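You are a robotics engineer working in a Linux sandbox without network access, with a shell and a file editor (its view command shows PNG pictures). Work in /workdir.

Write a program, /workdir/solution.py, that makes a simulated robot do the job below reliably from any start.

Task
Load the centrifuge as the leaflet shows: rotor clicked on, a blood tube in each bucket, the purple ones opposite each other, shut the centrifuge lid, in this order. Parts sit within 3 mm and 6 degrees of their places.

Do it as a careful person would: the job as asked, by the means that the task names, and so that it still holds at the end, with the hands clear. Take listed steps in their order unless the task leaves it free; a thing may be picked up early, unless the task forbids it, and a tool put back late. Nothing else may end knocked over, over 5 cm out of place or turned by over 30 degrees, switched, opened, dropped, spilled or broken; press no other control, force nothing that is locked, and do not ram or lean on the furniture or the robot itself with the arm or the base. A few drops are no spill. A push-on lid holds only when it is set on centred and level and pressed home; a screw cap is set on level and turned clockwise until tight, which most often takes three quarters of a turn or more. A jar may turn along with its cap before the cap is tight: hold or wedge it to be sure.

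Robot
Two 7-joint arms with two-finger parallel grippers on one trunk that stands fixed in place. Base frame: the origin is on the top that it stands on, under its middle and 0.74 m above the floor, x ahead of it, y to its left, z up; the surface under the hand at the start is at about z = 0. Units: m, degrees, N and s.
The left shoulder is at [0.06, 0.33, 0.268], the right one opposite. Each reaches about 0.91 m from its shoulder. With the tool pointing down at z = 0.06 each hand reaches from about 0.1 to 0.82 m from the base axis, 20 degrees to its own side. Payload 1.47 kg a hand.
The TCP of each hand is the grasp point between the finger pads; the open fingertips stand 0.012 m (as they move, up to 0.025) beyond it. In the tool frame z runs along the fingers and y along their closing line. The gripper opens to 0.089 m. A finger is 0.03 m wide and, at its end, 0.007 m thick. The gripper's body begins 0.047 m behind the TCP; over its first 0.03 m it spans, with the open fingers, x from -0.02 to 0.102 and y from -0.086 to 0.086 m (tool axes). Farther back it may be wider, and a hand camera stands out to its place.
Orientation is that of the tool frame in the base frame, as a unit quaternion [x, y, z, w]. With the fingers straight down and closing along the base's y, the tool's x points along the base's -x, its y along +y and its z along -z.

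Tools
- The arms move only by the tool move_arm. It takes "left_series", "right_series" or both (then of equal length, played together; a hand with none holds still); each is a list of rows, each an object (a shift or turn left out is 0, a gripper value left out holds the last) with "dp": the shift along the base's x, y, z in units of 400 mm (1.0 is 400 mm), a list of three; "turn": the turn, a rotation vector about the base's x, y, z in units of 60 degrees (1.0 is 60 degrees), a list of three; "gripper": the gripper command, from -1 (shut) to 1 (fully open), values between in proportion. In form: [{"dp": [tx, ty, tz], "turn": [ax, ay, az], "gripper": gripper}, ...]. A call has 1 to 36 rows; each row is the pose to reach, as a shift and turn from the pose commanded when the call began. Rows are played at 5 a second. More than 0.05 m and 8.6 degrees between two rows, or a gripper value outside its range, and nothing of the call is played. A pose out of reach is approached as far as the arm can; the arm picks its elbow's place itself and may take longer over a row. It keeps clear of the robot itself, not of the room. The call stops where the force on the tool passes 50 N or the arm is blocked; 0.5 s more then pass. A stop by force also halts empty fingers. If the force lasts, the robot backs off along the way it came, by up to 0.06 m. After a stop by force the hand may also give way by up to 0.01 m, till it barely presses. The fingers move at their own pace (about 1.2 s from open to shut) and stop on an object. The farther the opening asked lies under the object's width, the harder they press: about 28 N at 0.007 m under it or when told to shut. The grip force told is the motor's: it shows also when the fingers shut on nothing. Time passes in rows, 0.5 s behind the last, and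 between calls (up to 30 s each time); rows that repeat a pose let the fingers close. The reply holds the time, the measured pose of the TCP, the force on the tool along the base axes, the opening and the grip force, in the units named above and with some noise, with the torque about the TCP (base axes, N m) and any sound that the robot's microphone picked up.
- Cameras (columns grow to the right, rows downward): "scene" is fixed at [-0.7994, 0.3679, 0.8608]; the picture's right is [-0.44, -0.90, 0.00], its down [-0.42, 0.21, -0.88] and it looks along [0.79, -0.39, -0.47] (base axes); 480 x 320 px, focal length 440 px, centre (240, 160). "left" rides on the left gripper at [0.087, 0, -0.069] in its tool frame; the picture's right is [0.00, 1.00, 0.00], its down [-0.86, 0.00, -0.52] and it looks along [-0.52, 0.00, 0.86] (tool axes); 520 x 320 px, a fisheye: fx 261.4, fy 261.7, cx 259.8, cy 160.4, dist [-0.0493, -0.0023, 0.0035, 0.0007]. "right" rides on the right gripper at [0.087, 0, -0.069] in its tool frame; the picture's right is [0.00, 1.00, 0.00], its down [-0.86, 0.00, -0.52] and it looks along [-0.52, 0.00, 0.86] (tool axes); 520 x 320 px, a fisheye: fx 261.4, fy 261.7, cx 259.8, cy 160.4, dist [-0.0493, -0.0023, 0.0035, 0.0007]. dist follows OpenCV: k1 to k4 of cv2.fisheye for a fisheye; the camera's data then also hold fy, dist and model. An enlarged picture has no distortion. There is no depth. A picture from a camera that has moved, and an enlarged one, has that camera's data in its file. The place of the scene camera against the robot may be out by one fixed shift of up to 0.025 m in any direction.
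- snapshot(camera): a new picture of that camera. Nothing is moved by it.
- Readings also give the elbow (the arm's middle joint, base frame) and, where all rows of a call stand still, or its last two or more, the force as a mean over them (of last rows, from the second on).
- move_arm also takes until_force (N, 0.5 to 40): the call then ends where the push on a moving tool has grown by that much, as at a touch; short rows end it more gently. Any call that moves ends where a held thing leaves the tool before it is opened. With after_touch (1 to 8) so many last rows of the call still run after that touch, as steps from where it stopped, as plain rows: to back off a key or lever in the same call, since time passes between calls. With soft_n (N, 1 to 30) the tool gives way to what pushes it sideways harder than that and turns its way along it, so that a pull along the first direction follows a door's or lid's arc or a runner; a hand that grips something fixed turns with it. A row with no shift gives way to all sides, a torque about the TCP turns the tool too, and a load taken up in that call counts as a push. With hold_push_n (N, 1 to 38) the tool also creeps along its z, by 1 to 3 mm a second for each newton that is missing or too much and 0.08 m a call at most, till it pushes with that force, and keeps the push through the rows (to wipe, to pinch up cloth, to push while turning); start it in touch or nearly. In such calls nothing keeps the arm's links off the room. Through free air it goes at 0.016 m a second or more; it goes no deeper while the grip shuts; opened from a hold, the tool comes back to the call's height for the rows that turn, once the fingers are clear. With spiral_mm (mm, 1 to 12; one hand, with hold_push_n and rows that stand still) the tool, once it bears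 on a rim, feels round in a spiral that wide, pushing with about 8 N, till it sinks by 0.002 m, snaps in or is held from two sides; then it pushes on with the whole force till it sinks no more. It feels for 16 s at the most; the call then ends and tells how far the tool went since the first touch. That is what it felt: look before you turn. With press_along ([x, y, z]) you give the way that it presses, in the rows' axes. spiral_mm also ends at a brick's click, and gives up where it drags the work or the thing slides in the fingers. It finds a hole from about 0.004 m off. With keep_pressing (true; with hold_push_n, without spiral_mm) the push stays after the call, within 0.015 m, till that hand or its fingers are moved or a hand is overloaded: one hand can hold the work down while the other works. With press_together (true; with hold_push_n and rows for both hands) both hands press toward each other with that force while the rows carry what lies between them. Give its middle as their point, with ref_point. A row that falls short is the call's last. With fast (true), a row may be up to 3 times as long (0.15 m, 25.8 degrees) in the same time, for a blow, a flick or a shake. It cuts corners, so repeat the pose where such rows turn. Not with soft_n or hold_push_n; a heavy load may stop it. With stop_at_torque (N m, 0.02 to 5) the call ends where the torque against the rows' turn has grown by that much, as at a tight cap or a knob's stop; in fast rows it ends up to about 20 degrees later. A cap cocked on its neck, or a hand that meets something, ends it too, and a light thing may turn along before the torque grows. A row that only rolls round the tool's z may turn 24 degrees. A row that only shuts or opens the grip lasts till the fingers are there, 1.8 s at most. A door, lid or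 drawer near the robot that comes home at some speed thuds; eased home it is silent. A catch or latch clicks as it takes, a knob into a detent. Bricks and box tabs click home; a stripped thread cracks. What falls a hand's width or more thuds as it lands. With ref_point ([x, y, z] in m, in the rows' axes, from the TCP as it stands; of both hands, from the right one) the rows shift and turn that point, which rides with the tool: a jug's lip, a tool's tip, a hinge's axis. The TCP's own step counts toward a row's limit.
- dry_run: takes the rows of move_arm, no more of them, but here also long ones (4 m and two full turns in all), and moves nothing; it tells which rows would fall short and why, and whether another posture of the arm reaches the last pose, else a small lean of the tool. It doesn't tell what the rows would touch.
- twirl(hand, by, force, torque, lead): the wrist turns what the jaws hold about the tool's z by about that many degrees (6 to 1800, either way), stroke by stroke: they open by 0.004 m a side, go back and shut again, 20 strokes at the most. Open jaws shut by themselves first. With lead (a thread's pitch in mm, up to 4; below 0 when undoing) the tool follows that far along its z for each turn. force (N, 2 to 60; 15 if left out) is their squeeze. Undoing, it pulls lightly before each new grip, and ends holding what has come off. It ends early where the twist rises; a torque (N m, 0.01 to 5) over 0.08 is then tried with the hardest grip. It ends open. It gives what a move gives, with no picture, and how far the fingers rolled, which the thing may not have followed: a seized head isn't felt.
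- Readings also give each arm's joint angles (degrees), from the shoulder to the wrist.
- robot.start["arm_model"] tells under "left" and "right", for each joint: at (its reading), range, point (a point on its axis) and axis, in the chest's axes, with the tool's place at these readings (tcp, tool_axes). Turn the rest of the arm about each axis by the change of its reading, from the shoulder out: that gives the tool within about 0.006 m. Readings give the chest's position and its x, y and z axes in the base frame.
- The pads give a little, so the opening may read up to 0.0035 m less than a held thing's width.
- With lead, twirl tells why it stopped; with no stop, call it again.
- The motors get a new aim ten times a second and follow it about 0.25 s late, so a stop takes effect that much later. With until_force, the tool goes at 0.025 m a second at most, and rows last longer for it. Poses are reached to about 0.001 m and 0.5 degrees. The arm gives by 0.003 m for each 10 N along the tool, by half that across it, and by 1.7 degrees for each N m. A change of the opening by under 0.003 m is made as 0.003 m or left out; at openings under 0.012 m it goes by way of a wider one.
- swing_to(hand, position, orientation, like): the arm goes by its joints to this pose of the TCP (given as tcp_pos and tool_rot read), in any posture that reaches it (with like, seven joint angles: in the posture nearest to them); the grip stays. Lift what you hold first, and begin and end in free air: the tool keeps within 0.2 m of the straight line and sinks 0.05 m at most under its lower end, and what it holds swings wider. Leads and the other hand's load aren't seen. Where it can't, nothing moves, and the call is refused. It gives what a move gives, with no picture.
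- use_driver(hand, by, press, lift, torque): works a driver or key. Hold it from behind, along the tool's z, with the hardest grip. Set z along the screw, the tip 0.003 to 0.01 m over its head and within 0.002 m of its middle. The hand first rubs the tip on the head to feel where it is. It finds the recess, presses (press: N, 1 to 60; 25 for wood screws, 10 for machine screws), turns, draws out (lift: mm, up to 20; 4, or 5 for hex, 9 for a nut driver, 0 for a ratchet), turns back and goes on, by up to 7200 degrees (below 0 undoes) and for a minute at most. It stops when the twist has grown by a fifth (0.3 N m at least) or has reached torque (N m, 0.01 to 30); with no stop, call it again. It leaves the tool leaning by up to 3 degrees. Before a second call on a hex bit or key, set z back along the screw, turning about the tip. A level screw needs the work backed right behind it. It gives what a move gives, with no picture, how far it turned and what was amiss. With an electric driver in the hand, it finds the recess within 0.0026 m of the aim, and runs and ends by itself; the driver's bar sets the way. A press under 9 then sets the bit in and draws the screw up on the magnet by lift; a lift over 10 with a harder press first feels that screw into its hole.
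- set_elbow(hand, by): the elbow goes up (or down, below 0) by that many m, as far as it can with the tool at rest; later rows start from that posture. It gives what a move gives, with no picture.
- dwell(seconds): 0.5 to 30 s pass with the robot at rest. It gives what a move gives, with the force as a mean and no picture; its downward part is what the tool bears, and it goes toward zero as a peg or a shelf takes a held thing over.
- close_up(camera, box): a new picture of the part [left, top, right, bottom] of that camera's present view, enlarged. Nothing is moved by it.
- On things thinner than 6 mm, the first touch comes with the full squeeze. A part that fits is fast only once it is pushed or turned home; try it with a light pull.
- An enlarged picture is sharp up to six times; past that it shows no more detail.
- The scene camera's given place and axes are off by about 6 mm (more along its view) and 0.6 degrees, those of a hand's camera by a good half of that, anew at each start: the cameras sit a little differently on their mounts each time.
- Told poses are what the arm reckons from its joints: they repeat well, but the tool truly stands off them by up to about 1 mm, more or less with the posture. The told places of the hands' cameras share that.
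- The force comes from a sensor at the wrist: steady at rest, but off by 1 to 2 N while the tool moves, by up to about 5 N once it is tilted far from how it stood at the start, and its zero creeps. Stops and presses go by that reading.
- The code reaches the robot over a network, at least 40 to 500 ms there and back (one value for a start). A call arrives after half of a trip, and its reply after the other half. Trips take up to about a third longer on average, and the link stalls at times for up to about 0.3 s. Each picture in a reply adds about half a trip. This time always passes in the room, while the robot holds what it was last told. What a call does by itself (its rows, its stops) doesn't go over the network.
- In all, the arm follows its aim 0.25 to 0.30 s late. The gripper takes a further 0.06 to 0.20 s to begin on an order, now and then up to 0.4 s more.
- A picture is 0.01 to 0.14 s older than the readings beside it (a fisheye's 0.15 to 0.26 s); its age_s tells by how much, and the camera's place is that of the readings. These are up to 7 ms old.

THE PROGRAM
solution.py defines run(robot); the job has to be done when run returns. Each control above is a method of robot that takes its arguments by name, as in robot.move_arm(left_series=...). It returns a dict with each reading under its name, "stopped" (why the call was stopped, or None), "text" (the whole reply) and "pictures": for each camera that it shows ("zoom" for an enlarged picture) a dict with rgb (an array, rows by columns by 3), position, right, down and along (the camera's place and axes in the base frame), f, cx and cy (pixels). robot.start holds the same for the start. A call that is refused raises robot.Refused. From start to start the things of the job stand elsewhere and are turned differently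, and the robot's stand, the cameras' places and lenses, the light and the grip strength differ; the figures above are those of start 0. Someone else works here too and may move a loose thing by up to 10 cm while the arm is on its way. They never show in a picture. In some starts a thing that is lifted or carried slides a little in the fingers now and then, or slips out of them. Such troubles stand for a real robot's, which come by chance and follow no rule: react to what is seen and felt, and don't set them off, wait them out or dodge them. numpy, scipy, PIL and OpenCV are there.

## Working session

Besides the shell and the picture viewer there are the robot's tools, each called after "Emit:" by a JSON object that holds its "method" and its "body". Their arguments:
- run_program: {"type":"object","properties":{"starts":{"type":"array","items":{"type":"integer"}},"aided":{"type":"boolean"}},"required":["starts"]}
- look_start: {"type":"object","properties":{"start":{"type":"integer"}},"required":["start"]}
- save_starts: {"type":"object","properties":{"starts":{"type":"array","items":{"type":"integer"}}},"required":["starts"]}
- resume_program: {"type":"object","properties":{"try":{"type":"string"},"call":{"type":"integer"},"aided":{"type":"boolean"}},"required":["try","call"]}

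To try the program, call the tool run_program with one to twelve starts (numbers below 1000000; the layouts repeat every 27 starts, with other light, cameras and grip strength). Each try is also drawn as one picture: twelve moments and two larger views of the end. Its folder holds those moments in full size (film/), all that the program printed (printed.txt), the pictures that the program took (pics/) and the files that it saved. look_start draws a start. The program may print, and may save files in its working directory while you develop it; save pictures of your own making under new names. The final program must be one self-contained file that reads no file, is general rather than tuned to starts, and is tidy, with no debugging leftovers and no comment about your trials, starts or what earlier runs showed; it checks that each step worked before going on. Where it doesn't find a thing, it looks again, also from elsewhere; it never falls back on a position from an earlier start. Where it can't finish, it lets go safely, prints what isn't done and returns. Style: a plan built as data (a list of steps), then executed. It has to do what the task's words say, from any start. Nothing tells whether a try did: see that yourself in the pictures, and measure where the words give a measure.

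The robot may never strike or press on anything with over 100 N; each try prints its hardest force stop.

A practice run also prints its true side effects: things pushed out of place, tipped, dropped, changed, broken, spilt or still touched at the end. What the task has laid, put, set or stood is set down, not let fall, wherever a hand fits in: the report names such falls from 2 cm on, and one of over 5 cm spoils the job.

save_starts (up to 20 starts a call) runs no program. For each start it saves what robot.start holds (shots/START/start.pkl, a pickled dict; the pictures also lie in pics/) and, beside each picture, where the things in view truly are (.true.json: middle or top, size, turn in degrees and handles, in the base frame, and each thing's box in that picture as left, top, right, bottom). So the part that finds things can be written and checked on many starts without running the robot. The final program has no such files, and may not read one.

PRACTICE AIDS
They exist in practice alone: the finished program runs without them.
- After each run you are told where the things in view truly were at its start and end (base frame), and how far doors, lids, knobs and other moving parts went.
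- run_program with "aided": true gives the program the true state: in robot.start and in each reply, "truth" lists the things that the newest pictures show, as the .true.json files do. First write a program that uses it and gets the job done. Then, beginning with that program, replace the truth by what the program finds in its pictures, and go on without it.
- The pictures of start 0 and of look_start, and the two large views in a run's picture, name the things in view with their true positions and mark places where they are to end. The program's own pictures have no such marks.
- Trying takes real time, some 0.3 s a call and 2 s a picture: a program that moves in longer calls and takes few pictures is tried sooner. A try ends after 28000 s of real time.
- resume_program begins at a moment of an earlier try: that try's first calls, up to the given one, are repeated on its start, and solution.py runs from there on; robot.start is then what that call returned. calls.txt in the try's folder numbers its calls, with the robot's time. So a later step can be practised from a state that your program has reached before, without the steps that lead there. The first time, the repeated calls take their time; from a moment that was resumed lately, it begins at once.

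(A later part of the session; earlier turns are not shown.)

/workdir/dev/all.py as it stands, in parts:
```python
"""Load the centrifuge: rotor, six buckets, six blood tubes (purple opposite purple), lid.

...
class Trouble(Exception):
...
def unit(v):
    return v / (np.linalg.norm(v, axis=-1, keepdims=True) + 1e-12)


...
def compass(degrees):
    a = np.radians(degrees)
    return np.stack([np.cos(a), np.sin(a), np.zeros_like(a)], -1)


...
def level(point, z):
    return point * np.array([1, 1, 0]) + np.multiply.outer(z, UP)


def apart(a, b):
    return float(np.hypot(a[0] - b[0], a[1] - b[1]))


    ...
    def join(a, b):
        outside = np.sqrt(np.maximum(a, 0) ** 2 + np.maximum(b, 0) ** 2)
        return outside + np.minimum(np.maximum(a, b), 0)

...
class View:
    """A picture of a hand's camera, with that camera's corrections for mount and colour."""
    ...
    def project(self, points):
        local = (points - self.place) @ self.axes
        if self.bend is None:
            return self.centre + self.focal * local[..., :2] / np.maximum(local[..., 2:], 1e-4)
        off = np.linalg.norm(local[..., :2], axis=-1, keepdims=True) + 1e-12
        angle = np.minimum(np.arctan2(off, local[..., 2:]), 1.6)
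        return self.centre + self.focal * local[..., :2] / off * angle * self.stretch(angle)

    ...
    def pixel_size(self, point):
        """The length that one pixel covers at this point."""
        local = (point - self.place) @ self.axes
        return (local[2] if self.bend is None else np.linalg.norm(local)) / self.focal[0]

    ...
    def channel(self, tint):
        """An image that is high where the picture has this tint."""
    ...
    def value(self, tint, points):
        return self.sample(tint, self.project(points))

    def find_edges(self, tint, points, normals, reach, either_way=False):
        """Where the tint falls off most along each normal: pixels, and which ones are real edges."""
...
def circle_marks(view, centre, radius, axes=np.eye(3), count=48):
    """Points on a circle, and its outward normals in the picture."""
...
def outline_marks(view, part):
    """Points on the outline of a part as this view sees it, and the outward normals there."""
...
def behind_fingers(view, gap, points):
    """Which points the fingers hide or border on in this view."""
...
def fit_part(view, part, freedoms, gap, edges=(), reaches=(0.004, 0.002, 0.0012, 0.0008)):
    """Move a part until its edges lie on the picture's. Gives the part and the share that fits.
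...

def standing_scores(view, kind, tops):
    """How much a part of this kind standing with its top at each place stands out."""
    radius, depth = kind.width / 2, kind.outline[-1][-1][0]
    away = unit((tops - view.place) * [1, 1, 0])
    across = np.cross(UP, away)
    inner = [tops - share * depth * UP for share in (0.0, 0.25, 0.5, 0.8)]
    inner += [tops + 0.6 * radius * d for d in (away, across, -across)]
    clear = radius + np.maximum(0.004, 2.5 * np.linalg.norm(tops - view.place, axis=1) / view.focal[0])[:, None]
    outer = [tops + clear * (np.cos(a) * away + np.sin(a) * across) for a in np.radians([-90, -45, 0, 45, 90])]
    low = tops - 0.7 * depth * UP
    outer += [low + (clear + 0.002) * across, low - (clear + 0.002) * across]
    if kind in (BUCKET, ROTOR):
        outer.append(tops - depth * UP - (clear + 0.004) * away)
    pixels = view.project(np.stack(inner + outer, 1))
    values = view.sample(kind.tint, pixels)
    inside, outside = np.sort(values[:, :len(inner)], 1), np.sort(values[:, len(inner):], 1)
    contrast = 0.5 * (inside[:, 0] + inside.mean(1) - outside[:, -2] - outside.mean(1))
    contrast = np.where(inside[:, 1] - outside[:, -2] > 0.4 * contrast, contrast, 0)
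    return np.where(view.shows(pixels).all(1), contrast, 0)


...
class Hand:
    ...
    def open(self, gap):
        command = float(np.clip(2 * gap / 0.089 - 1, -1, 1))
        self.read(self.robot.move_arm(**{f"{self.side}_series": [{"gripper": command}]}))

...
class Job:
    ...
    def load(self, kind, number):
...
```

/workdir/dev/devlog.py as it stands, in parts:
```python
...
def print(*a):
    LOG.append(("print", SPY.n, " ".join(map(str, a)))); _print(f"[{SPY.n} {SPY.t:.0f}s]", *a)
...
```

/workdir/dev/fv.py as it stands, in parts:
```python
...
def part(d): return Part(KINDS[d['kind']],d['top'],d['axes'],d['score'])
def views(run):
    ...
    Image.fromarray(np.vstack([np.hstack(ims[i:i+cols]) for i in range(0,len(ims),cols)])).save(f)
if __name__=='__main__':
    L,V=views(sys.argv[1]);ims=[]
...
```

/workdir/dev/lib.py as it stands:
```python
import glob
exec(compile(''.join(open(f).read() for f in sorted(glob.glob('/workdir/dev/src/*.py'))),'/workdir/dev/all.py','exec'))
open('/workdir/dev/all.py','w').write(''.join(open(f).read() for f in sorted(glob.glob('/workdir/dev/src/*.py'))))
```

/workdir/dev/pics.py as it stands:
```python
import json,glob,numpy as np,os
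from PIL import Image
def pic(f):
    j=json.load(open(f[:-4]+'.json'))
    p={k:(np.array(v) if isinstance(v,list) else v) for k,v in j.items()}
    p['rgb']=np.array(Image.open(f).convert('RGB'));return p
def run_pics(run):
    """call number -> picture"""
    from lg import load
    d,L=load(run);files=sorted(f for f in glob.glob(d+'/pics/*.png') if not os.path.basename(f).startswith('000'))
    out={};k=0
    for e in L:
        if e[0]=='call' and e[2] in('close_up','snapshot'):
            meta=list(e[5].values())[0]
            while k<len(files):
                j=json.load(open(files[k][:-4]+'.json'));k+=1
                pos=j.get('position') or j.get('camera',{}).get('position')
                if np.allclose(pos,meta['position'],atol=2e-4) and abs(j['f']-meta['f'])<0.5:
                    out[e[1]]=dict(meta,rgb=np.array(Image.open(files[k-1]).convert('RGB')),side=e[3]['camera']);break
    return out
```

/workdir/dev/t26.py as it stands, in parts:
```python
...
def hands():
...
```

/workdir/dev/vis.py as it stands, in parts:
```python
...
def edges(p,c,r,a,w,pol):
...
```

View /workdir/v/m1.png

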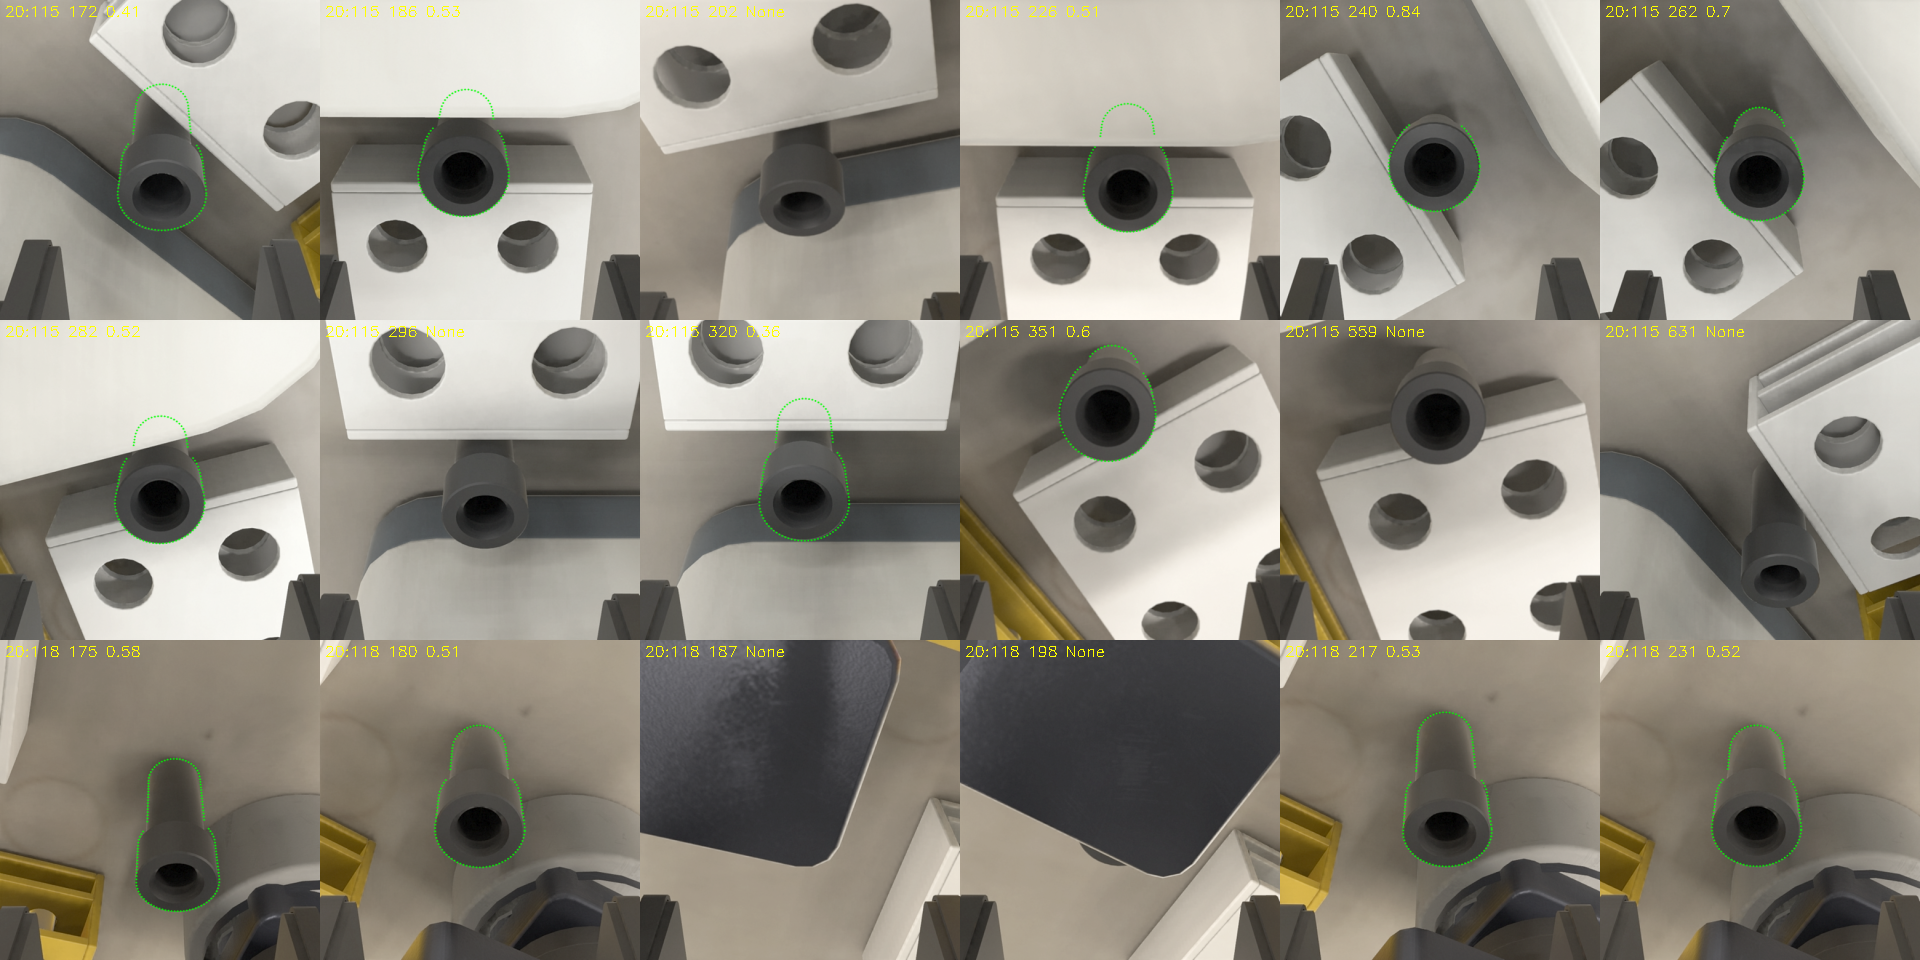

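```bash
cd /workdir/dev; python3 lg.py 20:115 232 266 | cut -c1-330; python3 lg.py 20:118 168 200 | cut -c1-250
```

```text
232 snapshot right
   waiting re[267 -44]1.0 re[223 -14]1.0 re[219 57]1.0 pu[276 -11]0.7 pu[256 24]1.0 re[573 -306]0.2 re[190 22]1.0 re[601 -338]0.5 re[569 -280]0.4 bu[150 -44]0.2 bu[211 -136]1.0 bu[236 -118]0.5 bu[196 -17]0.4 bu[206 56]0.4 bu[164 13]0.4 pu[299 -9]0.7
   chosen bucket [211 -136] left 7.9 lean 20
233 468s l move_ [-222.9 177.6 552.9] F[0.2 -0.7 -0.2] g41.6 1r  
234 471s r swing [64.7 -160.7 540.0] F[-0.3 -0.1 -0.1] g52.9 q[82 -39 2 95 2 124 132] dq6 
235 474s r swing [-272.5 -291.7 607.2] F[-0.1 -0.9 -0.6] g52.9 q[123 -29 37 77 -1 106 137] dq1 
236 476s l swing [-7.8 174.3 540.0] F[0.0 -0.8 -0.1] g41.6 q[109 -39 2 94 1 124 -4] dq4 
237 480s l swing [182.2 -143.1 184.9] F[-0.2 -0.7 -0.2] g41.6 q[83 8 1 115 -23 61 114] dq1 
238 481s l swing [182.3 -143.3 134.6] F[-0.1 -0.6 -0.2] g41.6 q[82 12 1 118 -25 55 114] dq1 
239 snapshot left
   waiting re[267 -44]1.0 re[223 -14]1.0 re[220 51]1.0 pu[276 -11]0.4 pu[257 22]1.0 re[573 -306]0.2 re[190 22]1.0 re[601 -338]0.5 re[569 -280]0.4 bu[150 -44]0.2 bu[211 -135]1.3 bu[236 -118]0.2 pu[299 -9]0.7 bu[206 -94]0.3 bu[181 41]0.4 bu[225 3]0.4 re[194 3]0.5 pu[255 4]0.3
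240 close_up left
   fit bucket 2 [210.2 -134.7 64.0] d [1.0 -0.4 0.0] tilt 0.0 share 0.84
   fit bucket 2 [210.2 -134.7 64.0] d [-3.9 -1.3 0.0] tilt 0.0 share 0.84
   fit bucket 2 [214.3 -132.5 64.0] d [-4.8 0.1 0.0] tilt 0.0 share 0.28
   fit bucket 2 [210.2 -134.7 64.0] d [5.9 0.5 0.0] tilt 0.0 share 0.82
  > search
241 486s r swing [-182.0 -178.4 600.7] F[-1.3 -0.6 -0.6] g52.9 q[79 -35 42 72 3 118 134] dq4 
242 487s l swing [183.2 -143.4 185.8] F[0.0 -0.4 -0.3] g41.6 q[82 8 1 115 -23 62 113] dq1 
243 490s l swing [192.0 -166.5 217.4] F[-0.5 -0.6 -0.2] g41.6 q[74 10 3 106 -4 66 14] dq2 
244 493s l swing [202.5 -201.3 269.7] F[0.2 -0.7 -0.2] g41.6 q[66 12 4 97 15 70 -86] dq4 
245 snapshot left
   waiting re[267 -44]1.0 re[223 -14]1.0 re[220 51]1.0 pu[276 -11]0.4 pu[257 22]1.0 re[573 -306]0.2 re[190 22]1.0 re[601 -338]0.5 re[569 -280]0.4 bu[236 -118]0.2 pu[299 -9]0.7 bu[181 41]0.4 bu[225 3]0.4 re[194 3]0.5 pu[255 4]0.3 bu[210 -135]1.0 bu[708 -407]0.3 re[215 38]0.4
  > search
246 497s l swing [80.2 161.2 540.9] F[0.1 -0.9 -0.1] g41.6 q[82 -39 0 94 0 125 -87] dq1 
247 500s l swing [-128.9 197.0 695.2] F[0.0 -0.7 -0.7] g41.6 q[99 -33 24 63 1 116 -87] dq2 
248 502s r swing [92.3 -163.4 539.9] F[-0.8 0.1 0.2] g52.9 q[79 -39 -0 94 -0 124 134] dq0 
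249 505s r swing [415.2 -164.9 446.7] F[-0.4 0.4 0.0] g52.9 q[28 -14 1 96 -8 97 110] dq2 
250 508s r swing [558.7 -560.8 270.4] F[-0.3 0.5 0.2] g52.9 q[-18 12 -2 97 -16 70 86] dq2 
251 snapshot right
   waiting re[267 -44]1.0 re[223 -14]1.0 re[220 51]1.0 pu[276 -11]0.4 pu[257 22]1.0 re[190 22]1.0 re[601 -338]0.5 re[569 -280]0.4 bu[236 -118]0.2 pu[299 -9]0.7 bu[181 41]0.4 bu[225 3]0.4 re[194 3]0.5 pu[255 4]0.3 bu[210 -135]1.0 bu[708 -407]0.3 re[215 38]0.4
  > search
252 511s l swing [118.5 170.8 541.2] F[-0.1 -0.8 -0.3] g41.6 q[69 -39 0 94 0 125 -87] dq1 
253 516s l swing [276.7 228.3 330.2] F[-0.6 -0.7 0.2] g41.6 q[38 -50 2 141 -14 88 89] dq3 
254 snapshot left
   waiting re[267 -44]1.0 re[223 -14]1.0 re[220 51]1.0 pu[276 -11]0.9 pu[257 22]1.0 re[190 22]1.0 re[601 -338]0.5 re[569 -280]0.4 bu[236 -118]0.2 pu[299 -9]0.7 bu[225 3]0.4 re[194 3]0.5 pu[255 4]0.3 bu[210 -135]1.0 bu[708 -407]0.3 re[215 38]0.4 bu[313 28]0.3
   chosen bucket [210 -135] left 6.5 lean 12
255 526s l move_ [276.6 228.3 330.1] F[-0.7 -1.0 0.3] g41.6 1r  
256 531s r swing [368.0 -126.3 398.7] F[-0.5 0.0 0.1] g52.9 q[37 -20 1 110 -7 90 86] dq3 
257 533s r swing [39.4 -161.7 430.4] F[-0.4 -0.1 -0.3] g52.9 q[91 -53 2 123 2 110 82] dq5 
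258 536s r swing [-135.3 -158.0 706.2] F[-0.7 -1.2 -1.1] g52.9 q[93 -32 24 64 3 110 84] dq4 
259 538s l swing [188.8 -137.2 185.2] F[0.0 -1.0 -0.1] g41.6 q[72 5 8 119 -15 57 98] dq8 
260 539s l swing [188.9 -137.7 134.9] F[0.0 -0.8 0.0] g41.6 q[78 9 1 122 -16 49 97] dq1 
261 snapshot left
   waiting re[267 -44]1.0 re[223 -14]1.0 re[224 39]1.0 pu[276 -11]0.9 pu[258 22]1.0 re[190 22]1.0 re[601 -338]0.5 re[569 -280]0.4 pu[299 -9]0.4 bu[221 5]0.4 re[197 3]0.6 pu[258 3]0.3 bu[210 -135]1.0 bu[708 -407]0.3 bu[313 28]0.3 bu[177 44]0.4 bu[208 -94]0.4 bu[266 -31]0.3
262 close_up left
   fit bucket 2 [210.4 -134.7 64.0] d [4.2 -1.9 0.0] tilt 0.0 share 0.69
   fit bucket 2 [210.4 -134.7 64.0] d [-0.8 -2.3 0.0] tilt 0.0 share 0.70
   fit bucket 2 [214.5 -132.8 64.0] d [-1.7 -0.7 0.0] tilt 0.0 share 0.32
   fit bucket 2 [203.6 -133.8 64.0] d [2.4 -0.6 0.0] tilt 0.0 share 0.28
  ## hang a bucket in ring 6: no bucket could be taken where it seemed to be
  > search
263 544s l swing [67.5 -68.9 376.3] F[-0.2 -0.9 -0.1] g41.6 q[96 -15 -2 108 -9 87 98] dq3 
264 546s l swing [6.2 168.5 540.1] F[-0.5 -1.0 -0.1] g41.6 q[102 -39 2 95 2 124 94] dq7 
265 549s l swing [-238.2 452.8 501.4] F[-0.2 -0.9 -0.4] g41.6 q[135 -39 49 92 3 108 94] dq4 
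266 551s r swing [51.7 -160.2 540.1] F[-0.2 0.5 -0.2] g52.9 q[86 -39 2 94 2 125 132] dq7 
168 272s r move_ [427.0 -46.8 128.0] F[0.5 0.3 0.3] g37.6 1r  
169 273s r move_ [427.4 -46.1 214.8] F[0.5 -0.1 0.0] g37.6 4r [1 1 87] 
170 close_up right
   fit bucket 2 [426.7 -44.6 118.0] d [-0.0 0.6 0.0] tilt 0.0 share 0.90
   chosen bucket [78 -57] right 3.3 lean -8
171 275s r move_ [427.5 -45.9 214.5] F[0.4 -0.2 0.1] g52.8 1r  
172 277s r swing [80.1 -65.7 184.2] F[0.8 0.2 0.6] g52.8 q[80 -48 4 165 7 56 154] dq4 
173 278s r swing [80.5 -66.1 135.3] F[0.4 0.0 0.5] g52.8 q[82 -43 2 171 6 45 155] dq2 
174 snapshot right
   waiting re[158 34]1.0 re[207 35]1.0 re[662 82]0.5 pu[162 81]1.0 pu[209 82]1.0 bu[66 -44]0.8 re[113 86]1.0 re[109 35]1.0 re[686 76]0.5 bu[189 111]0.3 re[504 -156]1.0 bu[106 81]0.3 re[198 16]0.7 re[152 17]0.5 pu[155 62]0.7 pu[200 60]0.6
175 close_up right
   fit bucket 2 [68.0 -41.9 64.0] d [1.3 3.7 0.0] tilt 0.0 share 0.55
   fit bucket 2 [69.4 -49.5 64.0] d [1.0 0.7 0.0] tilt 0.0 share 0.31
   fit bucket 2 [70.1 -53.3 64.0] d [0.0 1.7 0.0] tilt 0.0 share 0.22
   fit bucket 2 [68.0 -41.9 64.0] d [3.0 -1.0 0.0] tilt 0.0 share 0.58
   chosen bucket [68 -42] right 4.6 lean 0
176 280s r move_ [80.4 -66.3 135.3] F[0.6 0.0 0.3] g52.8 1r  
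177 281s r swing [80.2 -65.0 185.5] F[0.6 -0.2 0.3] g52.8 q[78 -48 5 165 8 56 152] dq3 
178 282s r swing [67.9 -41.5 135.0] F[0.6 0.1 0.5] g52.8 q[85 -29 4 160 2 49 146] dq4 
179 snapshot right
   waiting re[155 36]1.0 re[207 34]1.0 re[662 82]0.5 pu[158 83]1.0 pu[207 81]1.0 re[113 86]1.0 re[109 38]1.0 re[686 76]0.5 bu[189 111]0.3 re[504 -156]1.0 bu[106 81]0.3 re[198 19]0.7 re[152 18]0.6 pu[154 65]0.7 pu[199 64]0.7 bu[68 -42]1.0 re[109 19]0.
180 close_up right
   fit bucket 2 [68.6 -41.6 64.0] d [3.4 -0.4 0.0] tilt 0.0 share 0.50
   fit bucket 2 [68.6 -41.6 64.0] d [0.7 3.7 0.0] tilt 0.0 share 0.51
   fit bucket 2 [72.0 -50.7 64.0] d [1.3 -1.2 0.0] tilt 0.0 share 0.19
   fit bucket 2 [66.0 -37.2 64.0] d [3.6 -0.3 0.0] tilt 0.0 share 0.28
  > search
181 285s r swing [163.6 57.4 330.2] F[0.4 -0.3 0.4] g52.8 q[76 -6 4 106 -10 91 137] dq5 
182 snapshot right
   waiting re[155 36]1.0 re[207 34]1.0 re[662 82]0.5 pu[158 83]1.0 pu[207 81]1.0 re[113 86]1.0 re[109 38]1.0 re[686 76]0.5 re[504 -156]1.0 re[198 19]0.4 re[152 18]0.3 pu[154 65]0.4 pu[199 64]0.4 re[109 19]0.4 re[109 59]0.3 bu[206 -66]0.2 bu[158 -67]0
   chosen bucket [71 -42] right 4.8 lean 0
183 287s r move_ [163.6 57.4 330.2] F[0.4 -0.2 0.2] g52.8 1r  
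184 291s r swing [149.4 40.6 239.8] F[0.7 -0.1 0.5] g52.8 q[76 -17 1 133 0 65 -17] dq1 
185 292s r swing [71.2 -42.5 134.7] F[0.3 0.1 0.6] g52.8 q[86 -29 2 161 1 48 -18] dq2 
186 snapshot right
   waiting re[157 38]1.0 re[210 37]1.0 re[662 82]0.5 pu[157 83]1.0 pu[207 81]1.0 re[113 86]1.0 re[105 37]1.0 re[686 76]0.5 re[504 -156]1.0 re[190 36]0.6 bu[206 -66]0.2 bu[158 -67]0.2 bu[71 -42]0.7 bu[243 -36]0.3 bu[117 37]0.4 re[139 38]0.4
187 close_up right
  > search
188 294s r swing [122.4 -97.6 330.5] F[0.5 0.3 0.3] g52.8 q[73 -62 1 149 2 78 -2] dq2 
189 snapshot right
   waiting re[157 38]1.0 re[210 37]1.0 re[662 82]0.5 pu[157 83]1.0 pu[207 81]1.0 re[113 86]1.0 re[105 37]1.0 re[686 76]0.5 re[504 -156]1.0 re[190 36]0.3 bu[206 -66]0.2 bu[154 -68]0.2 bu[156 -113]0.2 bu[68 -43]0.7
  > search
190 297s r swing [422.7 -160.1 330.1] F[0.5 0.1 0.8] g52.8 q[17 -18 -0 120 15 77 -87] dq0 
191 snapshot right
   waiting re[157 38]1.0 re[210 37]1.0 re[672 87]0.5 pu[157 83]1.0 pu[207 81]1.0 re[113 86]1.0 re[105 37]1.0 re[686 76]0.2 re[504 -156]1.0 re[190 36]0.3 bu[68 -43]0.7 bu[835 72]0.4
  > search
192 300s l swing [41.3 -64.3 695.6] F[0.0 -0.2 -0.1] g88.9 q[94 -6 -1 49 0 105 -87] dq1 
193 302s r swing [162.2 57.7 329.9] F[0.7 0.4 0.4] g52.8 q[65 -18 1 120 16 77 -87] dq1 
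194 snapshot right
   waiting re[157 38]1.0 re[210 37]1.0 re[672 87]0.5 pu[157 83]1.0 pu[207 81]1.0 re[113 86]1.0 re[105 37]1.0 re[686 76]0.2 re[504 -156]1.0 bu[68 -43]0.7 bu[835 72]0.4 bu[254 -27]0.3
   chosen bucket [68 -43] right 6.6 lean 0
195 304s r move_ [163.9 57.8 329.9] F[0.3 0.1 0.4] g52.8 1r  
196 306s r swing [67.6 -42.4 135.2] F[0.4 0.2 0.6] g52.8 q[87 -29 2 160 1 49 -33] dq2 
197 snapshot right
   waiting re[157 38]1.0 re[210 37]1.0 re[672 87]0.5 pu[157 83]1.0 pu[209 84]1.0 re[113 86]1.0 re[105 37]1.0 re[686 76]0.2 re[504 -156]1.0 bu[68 -43]0.7 bu[835 72]0.4 bu[254 -27]0.3 re[182 35]0.6 re[136 37]0.4 pu[142 78]0.4
198 close_up right
  > search
199 308s l swing [351.3 -51.1 571.7] F[0.1 -0.1 0.3] g88.9 q[70 3 -18 60 0 100 -86] dq5 
200 309s r swing [72.7 -89.1 240.2] F[0.5 0.2 0.3] g52.8 q[85 -49 2 154 2 75 -1] dq2 
```

```bash
cd /workdir/dev; cat > t32.py <<'E'
"""dataset of examine pictures -> /tmp/exam.pkl"""
import sys,pickle,glob
from fv import *
out=[]
for d in sorted(glob.glob('/workdir/runs/0[12][09]_start*')):
    if d.split('/')[-1][:3] not in('019','020'): continue
    run=d.split('/')[-1][:3]+':'+d.split('start')[-1]
    L,V=views(run);ch=None;known={}
    C={e[1]:e for e in L if e[0]=='call'}
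    for e in L:
        if e[0]=='chosen': ch=e[2]
        if e[0]=='enter' and e[2]=='examine':
            n=e[1]+1
            if n not in V: continue
            v=dict(V[n].__dict__);v['channels']={};r=C[n][4];side=C[n][3]['camera']
            T=r.get('truth',[])+C[n-1][4].get('truth',[])
            out.append(dict(run=run,n=n,view=v,ch=ch,gap=r[side+'_finger_gap'],truth=T))
pickle.dump(out,open('/tmp/exam.pkl','wb'));print(len(out))
E
python3 t32.py; cat > t33.py <<'E'
from fv import *
import pickle
def exams(kinds):
    for o in pickle.load(open('/tmp/exam.pkl','rb')):
        o['ch']=part(o['ch'])
        if o['ch'].kind not in kinds: continue
        v=View.__new__(View);v.__dict__.update(o['view']);v.channels={};v.__dict__.pop('colours',None);o['view']=v
        name={'rotor':'rotor','bucket':'bucket'}.get(o['ch'].kind.name,'blood tube')
        T=[t for t in o['truth'] if t['name']==name and apart(t['centre'],o['ch'].top)<0.026]
        o['true']=min(T,key=lambda t:apart(t['centre'],o['ch'].top),default=None)
        yield o
def top_marks(view,b):
    P,N=circle_marks(view,b.top,0.0135,b.axes);k=unit(P-b.top)@unit(b.top-view.place)>-0.05
    return P[k],N[k]
def mouth_scores(view,tops):
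    ring=compass(np.arange(0,360,20.))
    core,inner,face,beyond=(view.value('light',tops[:,None]+r*ring) for r in(0.003,0.007,0.0113,0.016))
    return np.minimum(face-inner,0.4).mean(1)+np.minimum(face-core,0.6).mean(1)+np.clip(beyond-face,-0.2,0.2).mean(1)-2*face.std(1)
if __name__=='__main__':
  ims=[]
  for o in exams([BUCKET]):
    v=o['view'];g=np.arange(-24,24.1,1.5)/1000;tops=o['ch'].top+np.array([(x,y,0) for x in g for y in g])
    s=mouth_scores(v,tops);p=replace(o['ch'],top=tops[s.argmax()])
    F=[(X,STILL,0.01),(Y,STILL,0.01)]
    a,sa=fit_part(v,p,F,o['gap'],[(top_marks,'dark'),(mouth_marks,'dark')],reaches=(0.002,0.0012,0.0008))
    b,sb=fit_part(v,a,F,o['gap'],[(outline_marks,'dark'),(mouth_marks,'dark')],reaches=(0.0012,0.0008))
    t=o['true'];face=np.median(v.value('light',a.top+0.0113*compass(np.arange(0,360,20.))))
    e=lambda p:((p.top-t['centre'])[:2]*1000).round(1) if t else None
    if t is None or sa<0.8 or s.max()<0.6 or np.abs(e(a)).max()>1.8:
        print(o['run'],o['n'],f'{s.max():.2f} {sa:.2f} {sb:.2f} face {face-np.median(v.channel("light")):.2f}',e(a),e(b))
E
python3 t33.py
```

```text
Traceback (most recent call last):
  File "/workdir/dev/t32.py", line 17, in <module>
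    out.append(dict(run=run,n=n,view=v,ch=ch,gap=r[side+'_finger_gap'],truth=T))
                                                 ~^^^^^^^^^^^^^^^^^^^^
KeyError: 'left_finger_gap'
Traceback (most recent call last):
  File "/workdir/dev/t33.py", line 21, in <module>
    for o in exams([BUCKET]):
             ~~~~~^^^^^^^^^^
  File "/workdir/dev/t33.py", line 4, in exams
    for o in pickle.load(open('/tmp/exam.pkl','rb')):
                         ~~~~^^^^^^^^^^^^^^^^^^^^^^
FileNotFoundError: [Errno 2] No such file or directory: '/tmp/exam.pkl'
```

```bash
cd /workdir/dev; sed -i "s/gap=r\[side+'_finger_gap'\]/gap=next(C[k][4][side+'_finger_gap'] for k in range(n,0,-1) if k in C and side+'_finger_gap' in C[k][4])/" t32.py; python3 t32.py; python3 t33.py
```

```text
269
019:109 65 0.94 0.86 0.75 face -0.77 [ 0.4 -1.9] [ 0.5 -2.1]
019:109 128 0.99 0.77 0.73 face -0.79 [ 0.6 -2.1] [ 0.9 -2.4]
019:109 148 1.00 0.82 0.70 face -0.80 [ 0.8 -1.9] [ 0.9 -2.1]
019:112 168 0.18 0.20 0.13 face -0.31 None None
019:112 196 0.90 0.64 0.33 face 0.12 None None
019:112 201 0.87 0.36 0.19 face 0.57 None None
019:112 206 0.91 0.64 0.34 face 0.16 None None
019:129 141 0.43 0.34 0.24 face 0.80 None None
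019:129 169 0.95 0.45 0.24 face 0.57 None None
019:129 174 0.95 0.24 0.17 face 0.07 None None
019:129 179 0.91 0.47 0.21 face 0.10 None None
019:129 185 0.92 0.58 0.31 face 0.27 None None
019:129 190 0.96 0.50 0.25 face 0.18 None None
019:129 195 0.97 0.46 0.23 face 0.04 None None
019:129 200 0.93 0.44 0.20 face 0.19 None None
019:129 212 0.97 0.38 0.20 face 0.16 None None
019:129 218 0.90 0.47 0.26 face 0.62 None None
019:129 228 0.94 0.36 0.22 face 0.24 None None
019:129 240 0.91 0.36 0.18 face 0.44 None None
019:129 250 0.93 0.31 0.16 face 0.19 None None
019:129 255 0.95 0.37 0.20 face 0.25 None None
019:129 261 0.95 0.34 0.18 face 0.21 None None
019:129 271 0.94 0.62 0.35 face 0.39 None None
019:129 281 0.93 0.51 0.25 face 0.65 None None
020:111 105 0.04 0.00 0.09 face -0.44 None None
020:111 141 0.79 0.92 0.89 face -0.52 [ 2.  -1.4] [ 2.  -1.3]
020:114 66 0.94 1.00 0.86 face -0.47 [ 0.4 -3. ] [ 0.3 -2.9]
020:114 115 0.95 1.00 0.87 face -0.61 [ 1.1 -2.2] [ 1.  -2.1]
020:114 138 1.04 0.88 0.75 face -0.80 [ 1.2 -1.9] [ 1.2 -2. ]
020:114 185 0.06 0.27 0.14 face -0.41 None None
020:115 177 0.01 0.16 0.08 face -0.73 None None
020:115 214 0.96 0.43 0.24 face 0.06 None None
020:115 308 0.96 0.38 0.18 face 0.73 None None
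020:115 320 0.79 0.64 0.44 face -1.03 [-1.3 -0.4] [-1.  -0.6]
020:115 336 0.95 0.44 0.21 face -0.01 None None
020:115 351 1.02 0.97 0.76 face -0.44 None None
020:115 366 0.11 0.22 0.13 face -0.02 None None
020:115 381 0.16 0.29 0.14 face -0.56 None None
020:115 395 0.07 0.00 0.09 face 0.07 None None
020:115 408 0.05 0.00 0.00 face -0.06 None None
020:115 421 0.23 0.00 0.06 face 0.09 None None
020:115 439 0.23 0.18 0.17 face 0.26 None None
020:115 476 0.91 0.56 0.31 face 0.83 None None
020:115 491 0.04 0.26 0.16 face -0.34 None None
020:115 507 0.06 0.16 0.12 face -0.27 None None
020:115 526 0.24 0.25 0.13 face -0.06 None None
020:115 541 0.21 0.24 0.11 face -0.21 None None
020:115 575 0.07 0.00 0.00 face -0.01 None None
020:115 591 0.05 0.00 0.00 face -0.04 None None
020:115 631 0.90 0.78 0.58 face -0.83 None None
020:115 648 0.04 0.00 0.00 face -0.62 None None
020:115 667 0.93 0.55 0.29 face 0.39 None None
020:115 690 -0.01 0.00 0.00 face 0.04 None None
020:115 706 0.95 0.36 0.17 face 0.61 None None
020:115 721 0.31 0.15 0.14 face -0.10 None None
020:115 741 0.02 0.00 0.00 face -0.02 None None
020:118 180 1.02 0.78 0.56 face -0.63 [0.5 0.7] [0.6 0.5]
020:118 187 0.08 0.00 0.11 face -0.73 [-6.  23.6] [-5.4 22.8]
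020:118 198 0.05 0.00 0.00 face -0.23 [13.8 20.4] [13.8 20.4]
020:118 254 0.11 0.00 0.12 face -0.36 [-19.1  26.6] [-20.   27.5]
020:118 270 0.07 0.22 0.21 face -0.42 [-18.5  23.3] [-18.4  23.2]
020:123 163 0.74 0.78 0.76 face -0.42 [-0.7 -1.8] [-0.8 -1.8]
020:126 56 0.93 0.96 0.87 face -0.66 [-2.5 -0. ] [-2.4 -0.1]
020:126 172 0.88 0.80 0.59 face -0.58 [-1.2  0.3] [-1.1  0.4]
020:131 136 -0.00 0.00 0.00 face 0.04 None None
```

```bash
cd /workdir/dev; cat > t34.py <<'E'
from t26 import *
from t33 import exams
import matplotlib; matplotlib.use('Agg'); import matplotlib.pyplot as plt
fig,A=plt.subplots(2,4,figsize=(20,10))
def resid(v,p,gap):
    P,N=outline_marks(v,p);px,real=v.find_edges(p.kind.tint,P,N,0.002/v.pixel_size(p.top));k=real&~behind_fingers(v,gap,P)
    r=((px-v.project(P))*N).sum(1)*np.array([v.pixel_size(q) for q in P])*1000
    d=(p.top-P)@p.axes[:,2];away=unit(level(p.top-v.place,0.));rad=unit(level(P-p.top,0.));a=np.degrees(np.arccos(np.clip(rad@away,-1,1)))
    return np.c_[d*1000,a,r][k]
for row,kinds in enumerate(([BUCKET],TUBES)):
    R=[];S=[]
    for o in hands():
        g=o['guess']
        if g.kind not in kinds or o['true'].get('tilt',0)>0: continue
        v=o['view'];p,s=fit_part(v,g,[(o['x'],STILL,0.002),(o['y'],STILL,0.001),(UP,STILL,0.0003)],o['gap'])
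        if s>0.6: R.append(resid(v,p,o['gap']))
    for o in exams(kinds):
        if o['true'] is None: continue
        v=o['view'];g=replace(o['ch'],top=level(np.array(o['true']['centre']),o['ch'].kind.rest_z));p,s=fit_part(v,g,[(X,STILL,0.003),(Y,STILL,0.003)],o['gap'])
        if s>0.7: S.append(resid(v,p,o['gap']))
    for c,D in enumerate((R,S)):
        print(len(D));D=np.vstack(D)
        A[row,2*c].scatter(D[:,0]+np.random.randn(len(D))*0.2,D[:,2],c=D[:,1],s=2);A[row,2*c].grid();A[row,2*c].set_title('vs depth')
        k=(D[:,0]<1.2)|(D[:,0]>(59 if row==0 else 18));A[row,2*c+1].scatter(D[k,1],D[k,2],c=D[k,0],s=2);A[row,2*c+1].grid();A[row,2*c+1].set_title('ends vs angle (0=away)')
plt.tight_layout();plt.savefig('/workdir/v/m1.png',dpi=80)
E
python3 t34.py
```

```text
Traceback (most recent call last):
  File "/workdir/dev/t34.py", line 3, in <module>
    import matplotlib; matplotlib.use('Agg'); import matplotlib.pyplot as plt
    ^^^^^^^^^^^^^^^^^
ModuleNotFoundError: No module named 'matplotlib'
```

View /workdir/v/m1.png

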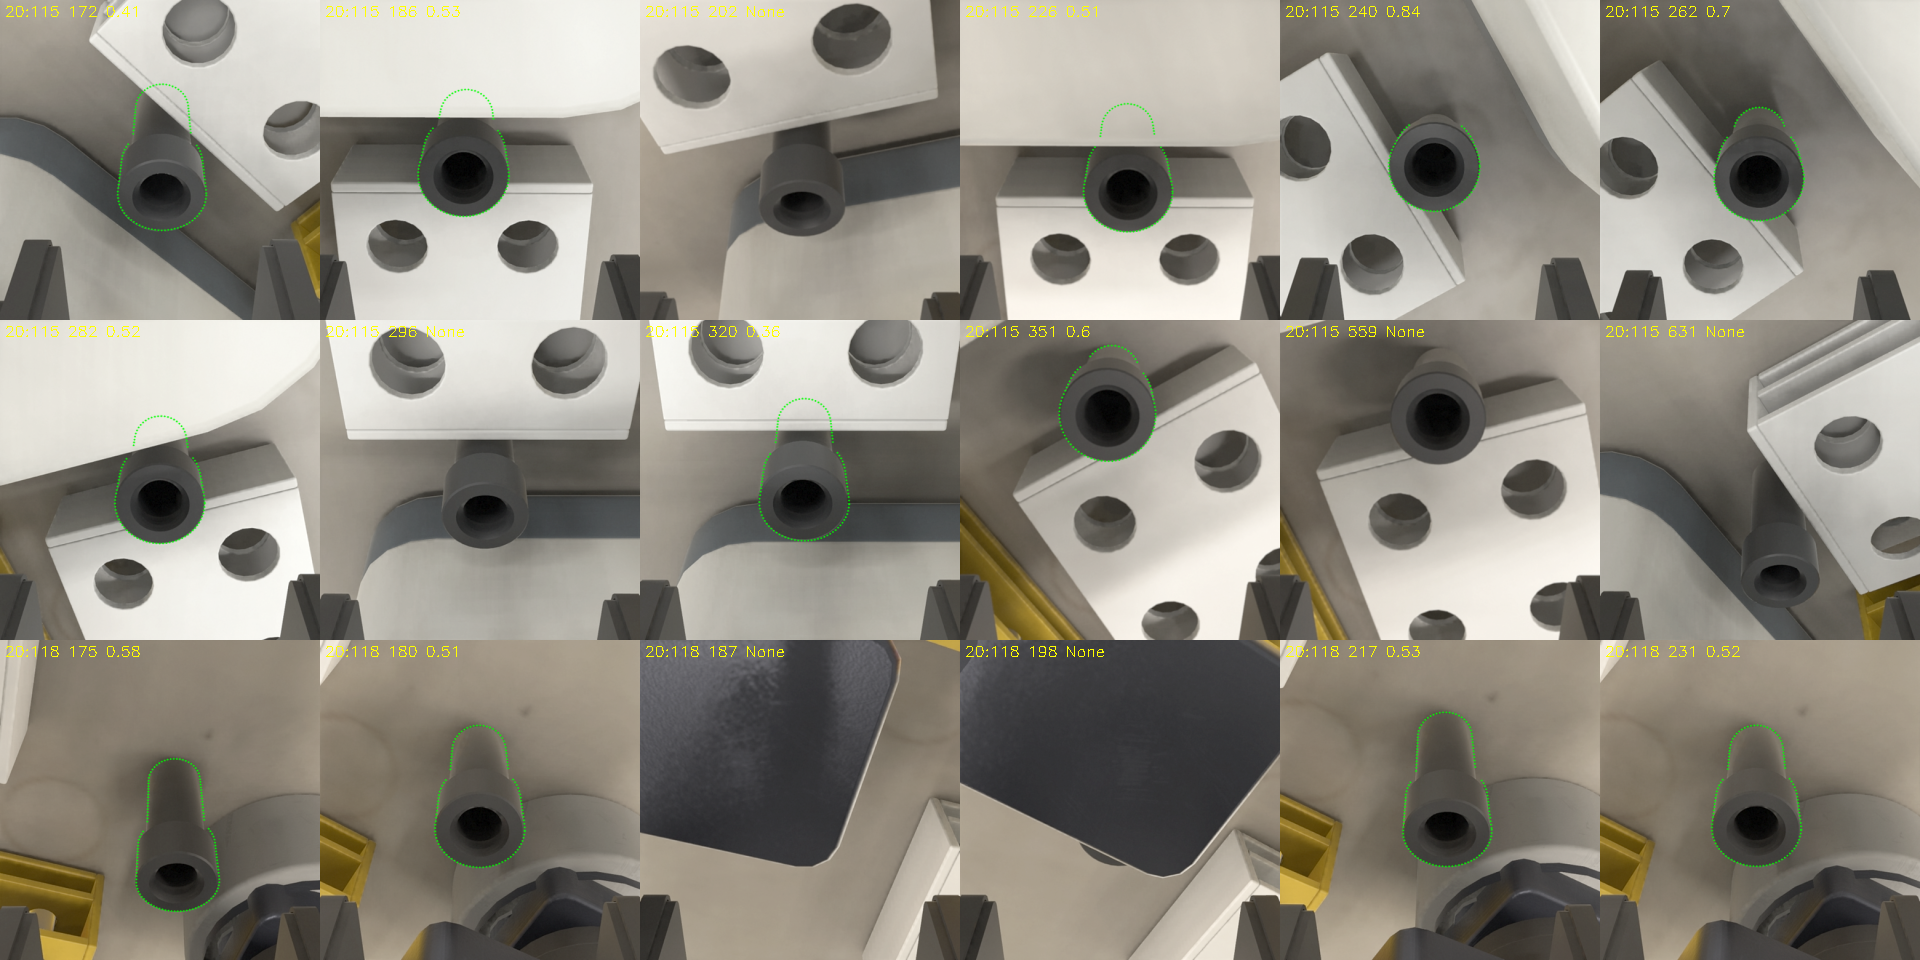

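```bash
cd /workdir/dev; cat > t34.py <<'E'
from t26 import *
from t33 import exams
def resid(v,p,gap):
    P,N=outline_marks(v,p);px,real=v.find_edges(p.kind.tint,P,N,0.002/v.pixel_size(p.top));k=real&~behind_fingers(v,gap,P)
    r=((px-v.project(P))*N).sum(1)*np.array([v.pixel_size(q) for q in P])*1000
    d=(p.top-P)@p.axes[:,2];away=unit(level(p.top-v.place,0.));rad=unit(level(P-p.top,0.));a=np.degrees(np.arccos(np.clip(rad@away,-1,1)))
    return np.c_[d*1000,a,r][k]
def bins(x,y,edges): return ' '.join(f"{a:g}:{np.median(y[k]):.2f}" for a,b in zip(edges,edges[1:]) if (k:=(x>=a)&(x<b)).sum()>20)
for row,kinds in enumerate(([BUCKET],TUBES)):
    R=[];S=[]
    for o in hands():
        g=o['guess']
        if g.kind not in kinds or o['true'].get('tilt',0)>0: continue
        v=o['view'];p,s=fit_part(v,g,[(o['x'],STILL,0.002),(o['y'],STILL,0.001),(UP,STILL,0.0003)],o['gap'])
        if s>0.6: R.append(resid(v,p,o['gap']))
    for o in exams(kinds):
        if o['true'] is None: continue
        v=o['view'];g=replace(o['ch'],top=level(np.array(o['true']['centre']),o['ch'].kind.rest_z));p,s=fit_part(v,g,[(X,STILL,0.003),(Y,STILL,0.003)],o['gap'])
        if s>0.7: S.append(resid(v,p,o['gap']))
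    for c,D in enumerate((R,S)):
        print(kinds[0].name,'hand' if c==0 else 'standing',len(D));D=np.vstack(D);A=np.arange(0,181,15)
        print(' depth',bins(D[:,0],D[:,2],[1.5,4,8,12,16,17.5,18.5,22,30,40,50,54,57,59.5,61,63,65]))
        k=D[:,0]<1.2;print(' top',bins(D[k,1],D[k,2],A))
        k=np.abs(D[:,0]-18.5)<0.7;print(' collar',bins(D[k,1],D[k,2],A))
        k=D[:,0]>59;print(' foot',bins(D[k,1],D[k,2],A))
E
python3 t34.py
```

```text
bucket hand 42
 depth 17.5:-0.57 22:-0.14 30:-0.14 40:-0.25 50:-0.51 54:-0.64 57:-0.68 59.5:0.04 63:0.09
 top 0:0.02 15:0.01 30:0.00 45:-0.02
 collar 105:-0.40 120:-0.76
 foot 90:-0.71 105:-0.31 120:0.05 135:0.08 150:0.09 165:0.11
bucket standing 87
 depth 1.5:-0.12 4:-0.12 8:-0.10 12:-0.10 16:-0.15 17.5:-0.52 22:-0.07 30:-0.08 40:-0.06 50:-0.07 54:-0.07 57:-0.06 59.5:0.52 63:1.32
 top 0:0.01 15:-0.00 30:-0.01 45:-0.01 60:-0.02 75:-0.03 90:-0.06
 collar 90:-0.27 105:-0.51 120:-0.72
 foot 90:-0.08 105:-0.09 120:0.55 135:0.71 150:0.77 165:0.69
red tube hand 36
 depth 18.5:-0.02
 top 0:-0.01 15:-0.02 30:-0.04 45:0.01
 collar 120:-0.26 135:-0.14 150:0.02 165:0.09
 foot 
red tube standing 77
 depth 1.5:0.13 4:0.09 8:0.08 12:0.02 16:-0.02 17.5:-0.08 18.5:-0.19
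 top 0:-0.10 15:-0.11 30:-0.11 45:-0.08 60:-0.04 75:-0.00 90:0.06
 collar 90:-0.15 105:-0.29 120:-0.28 135:0.29 150:-0.17 165:-0.12
 foot 
```

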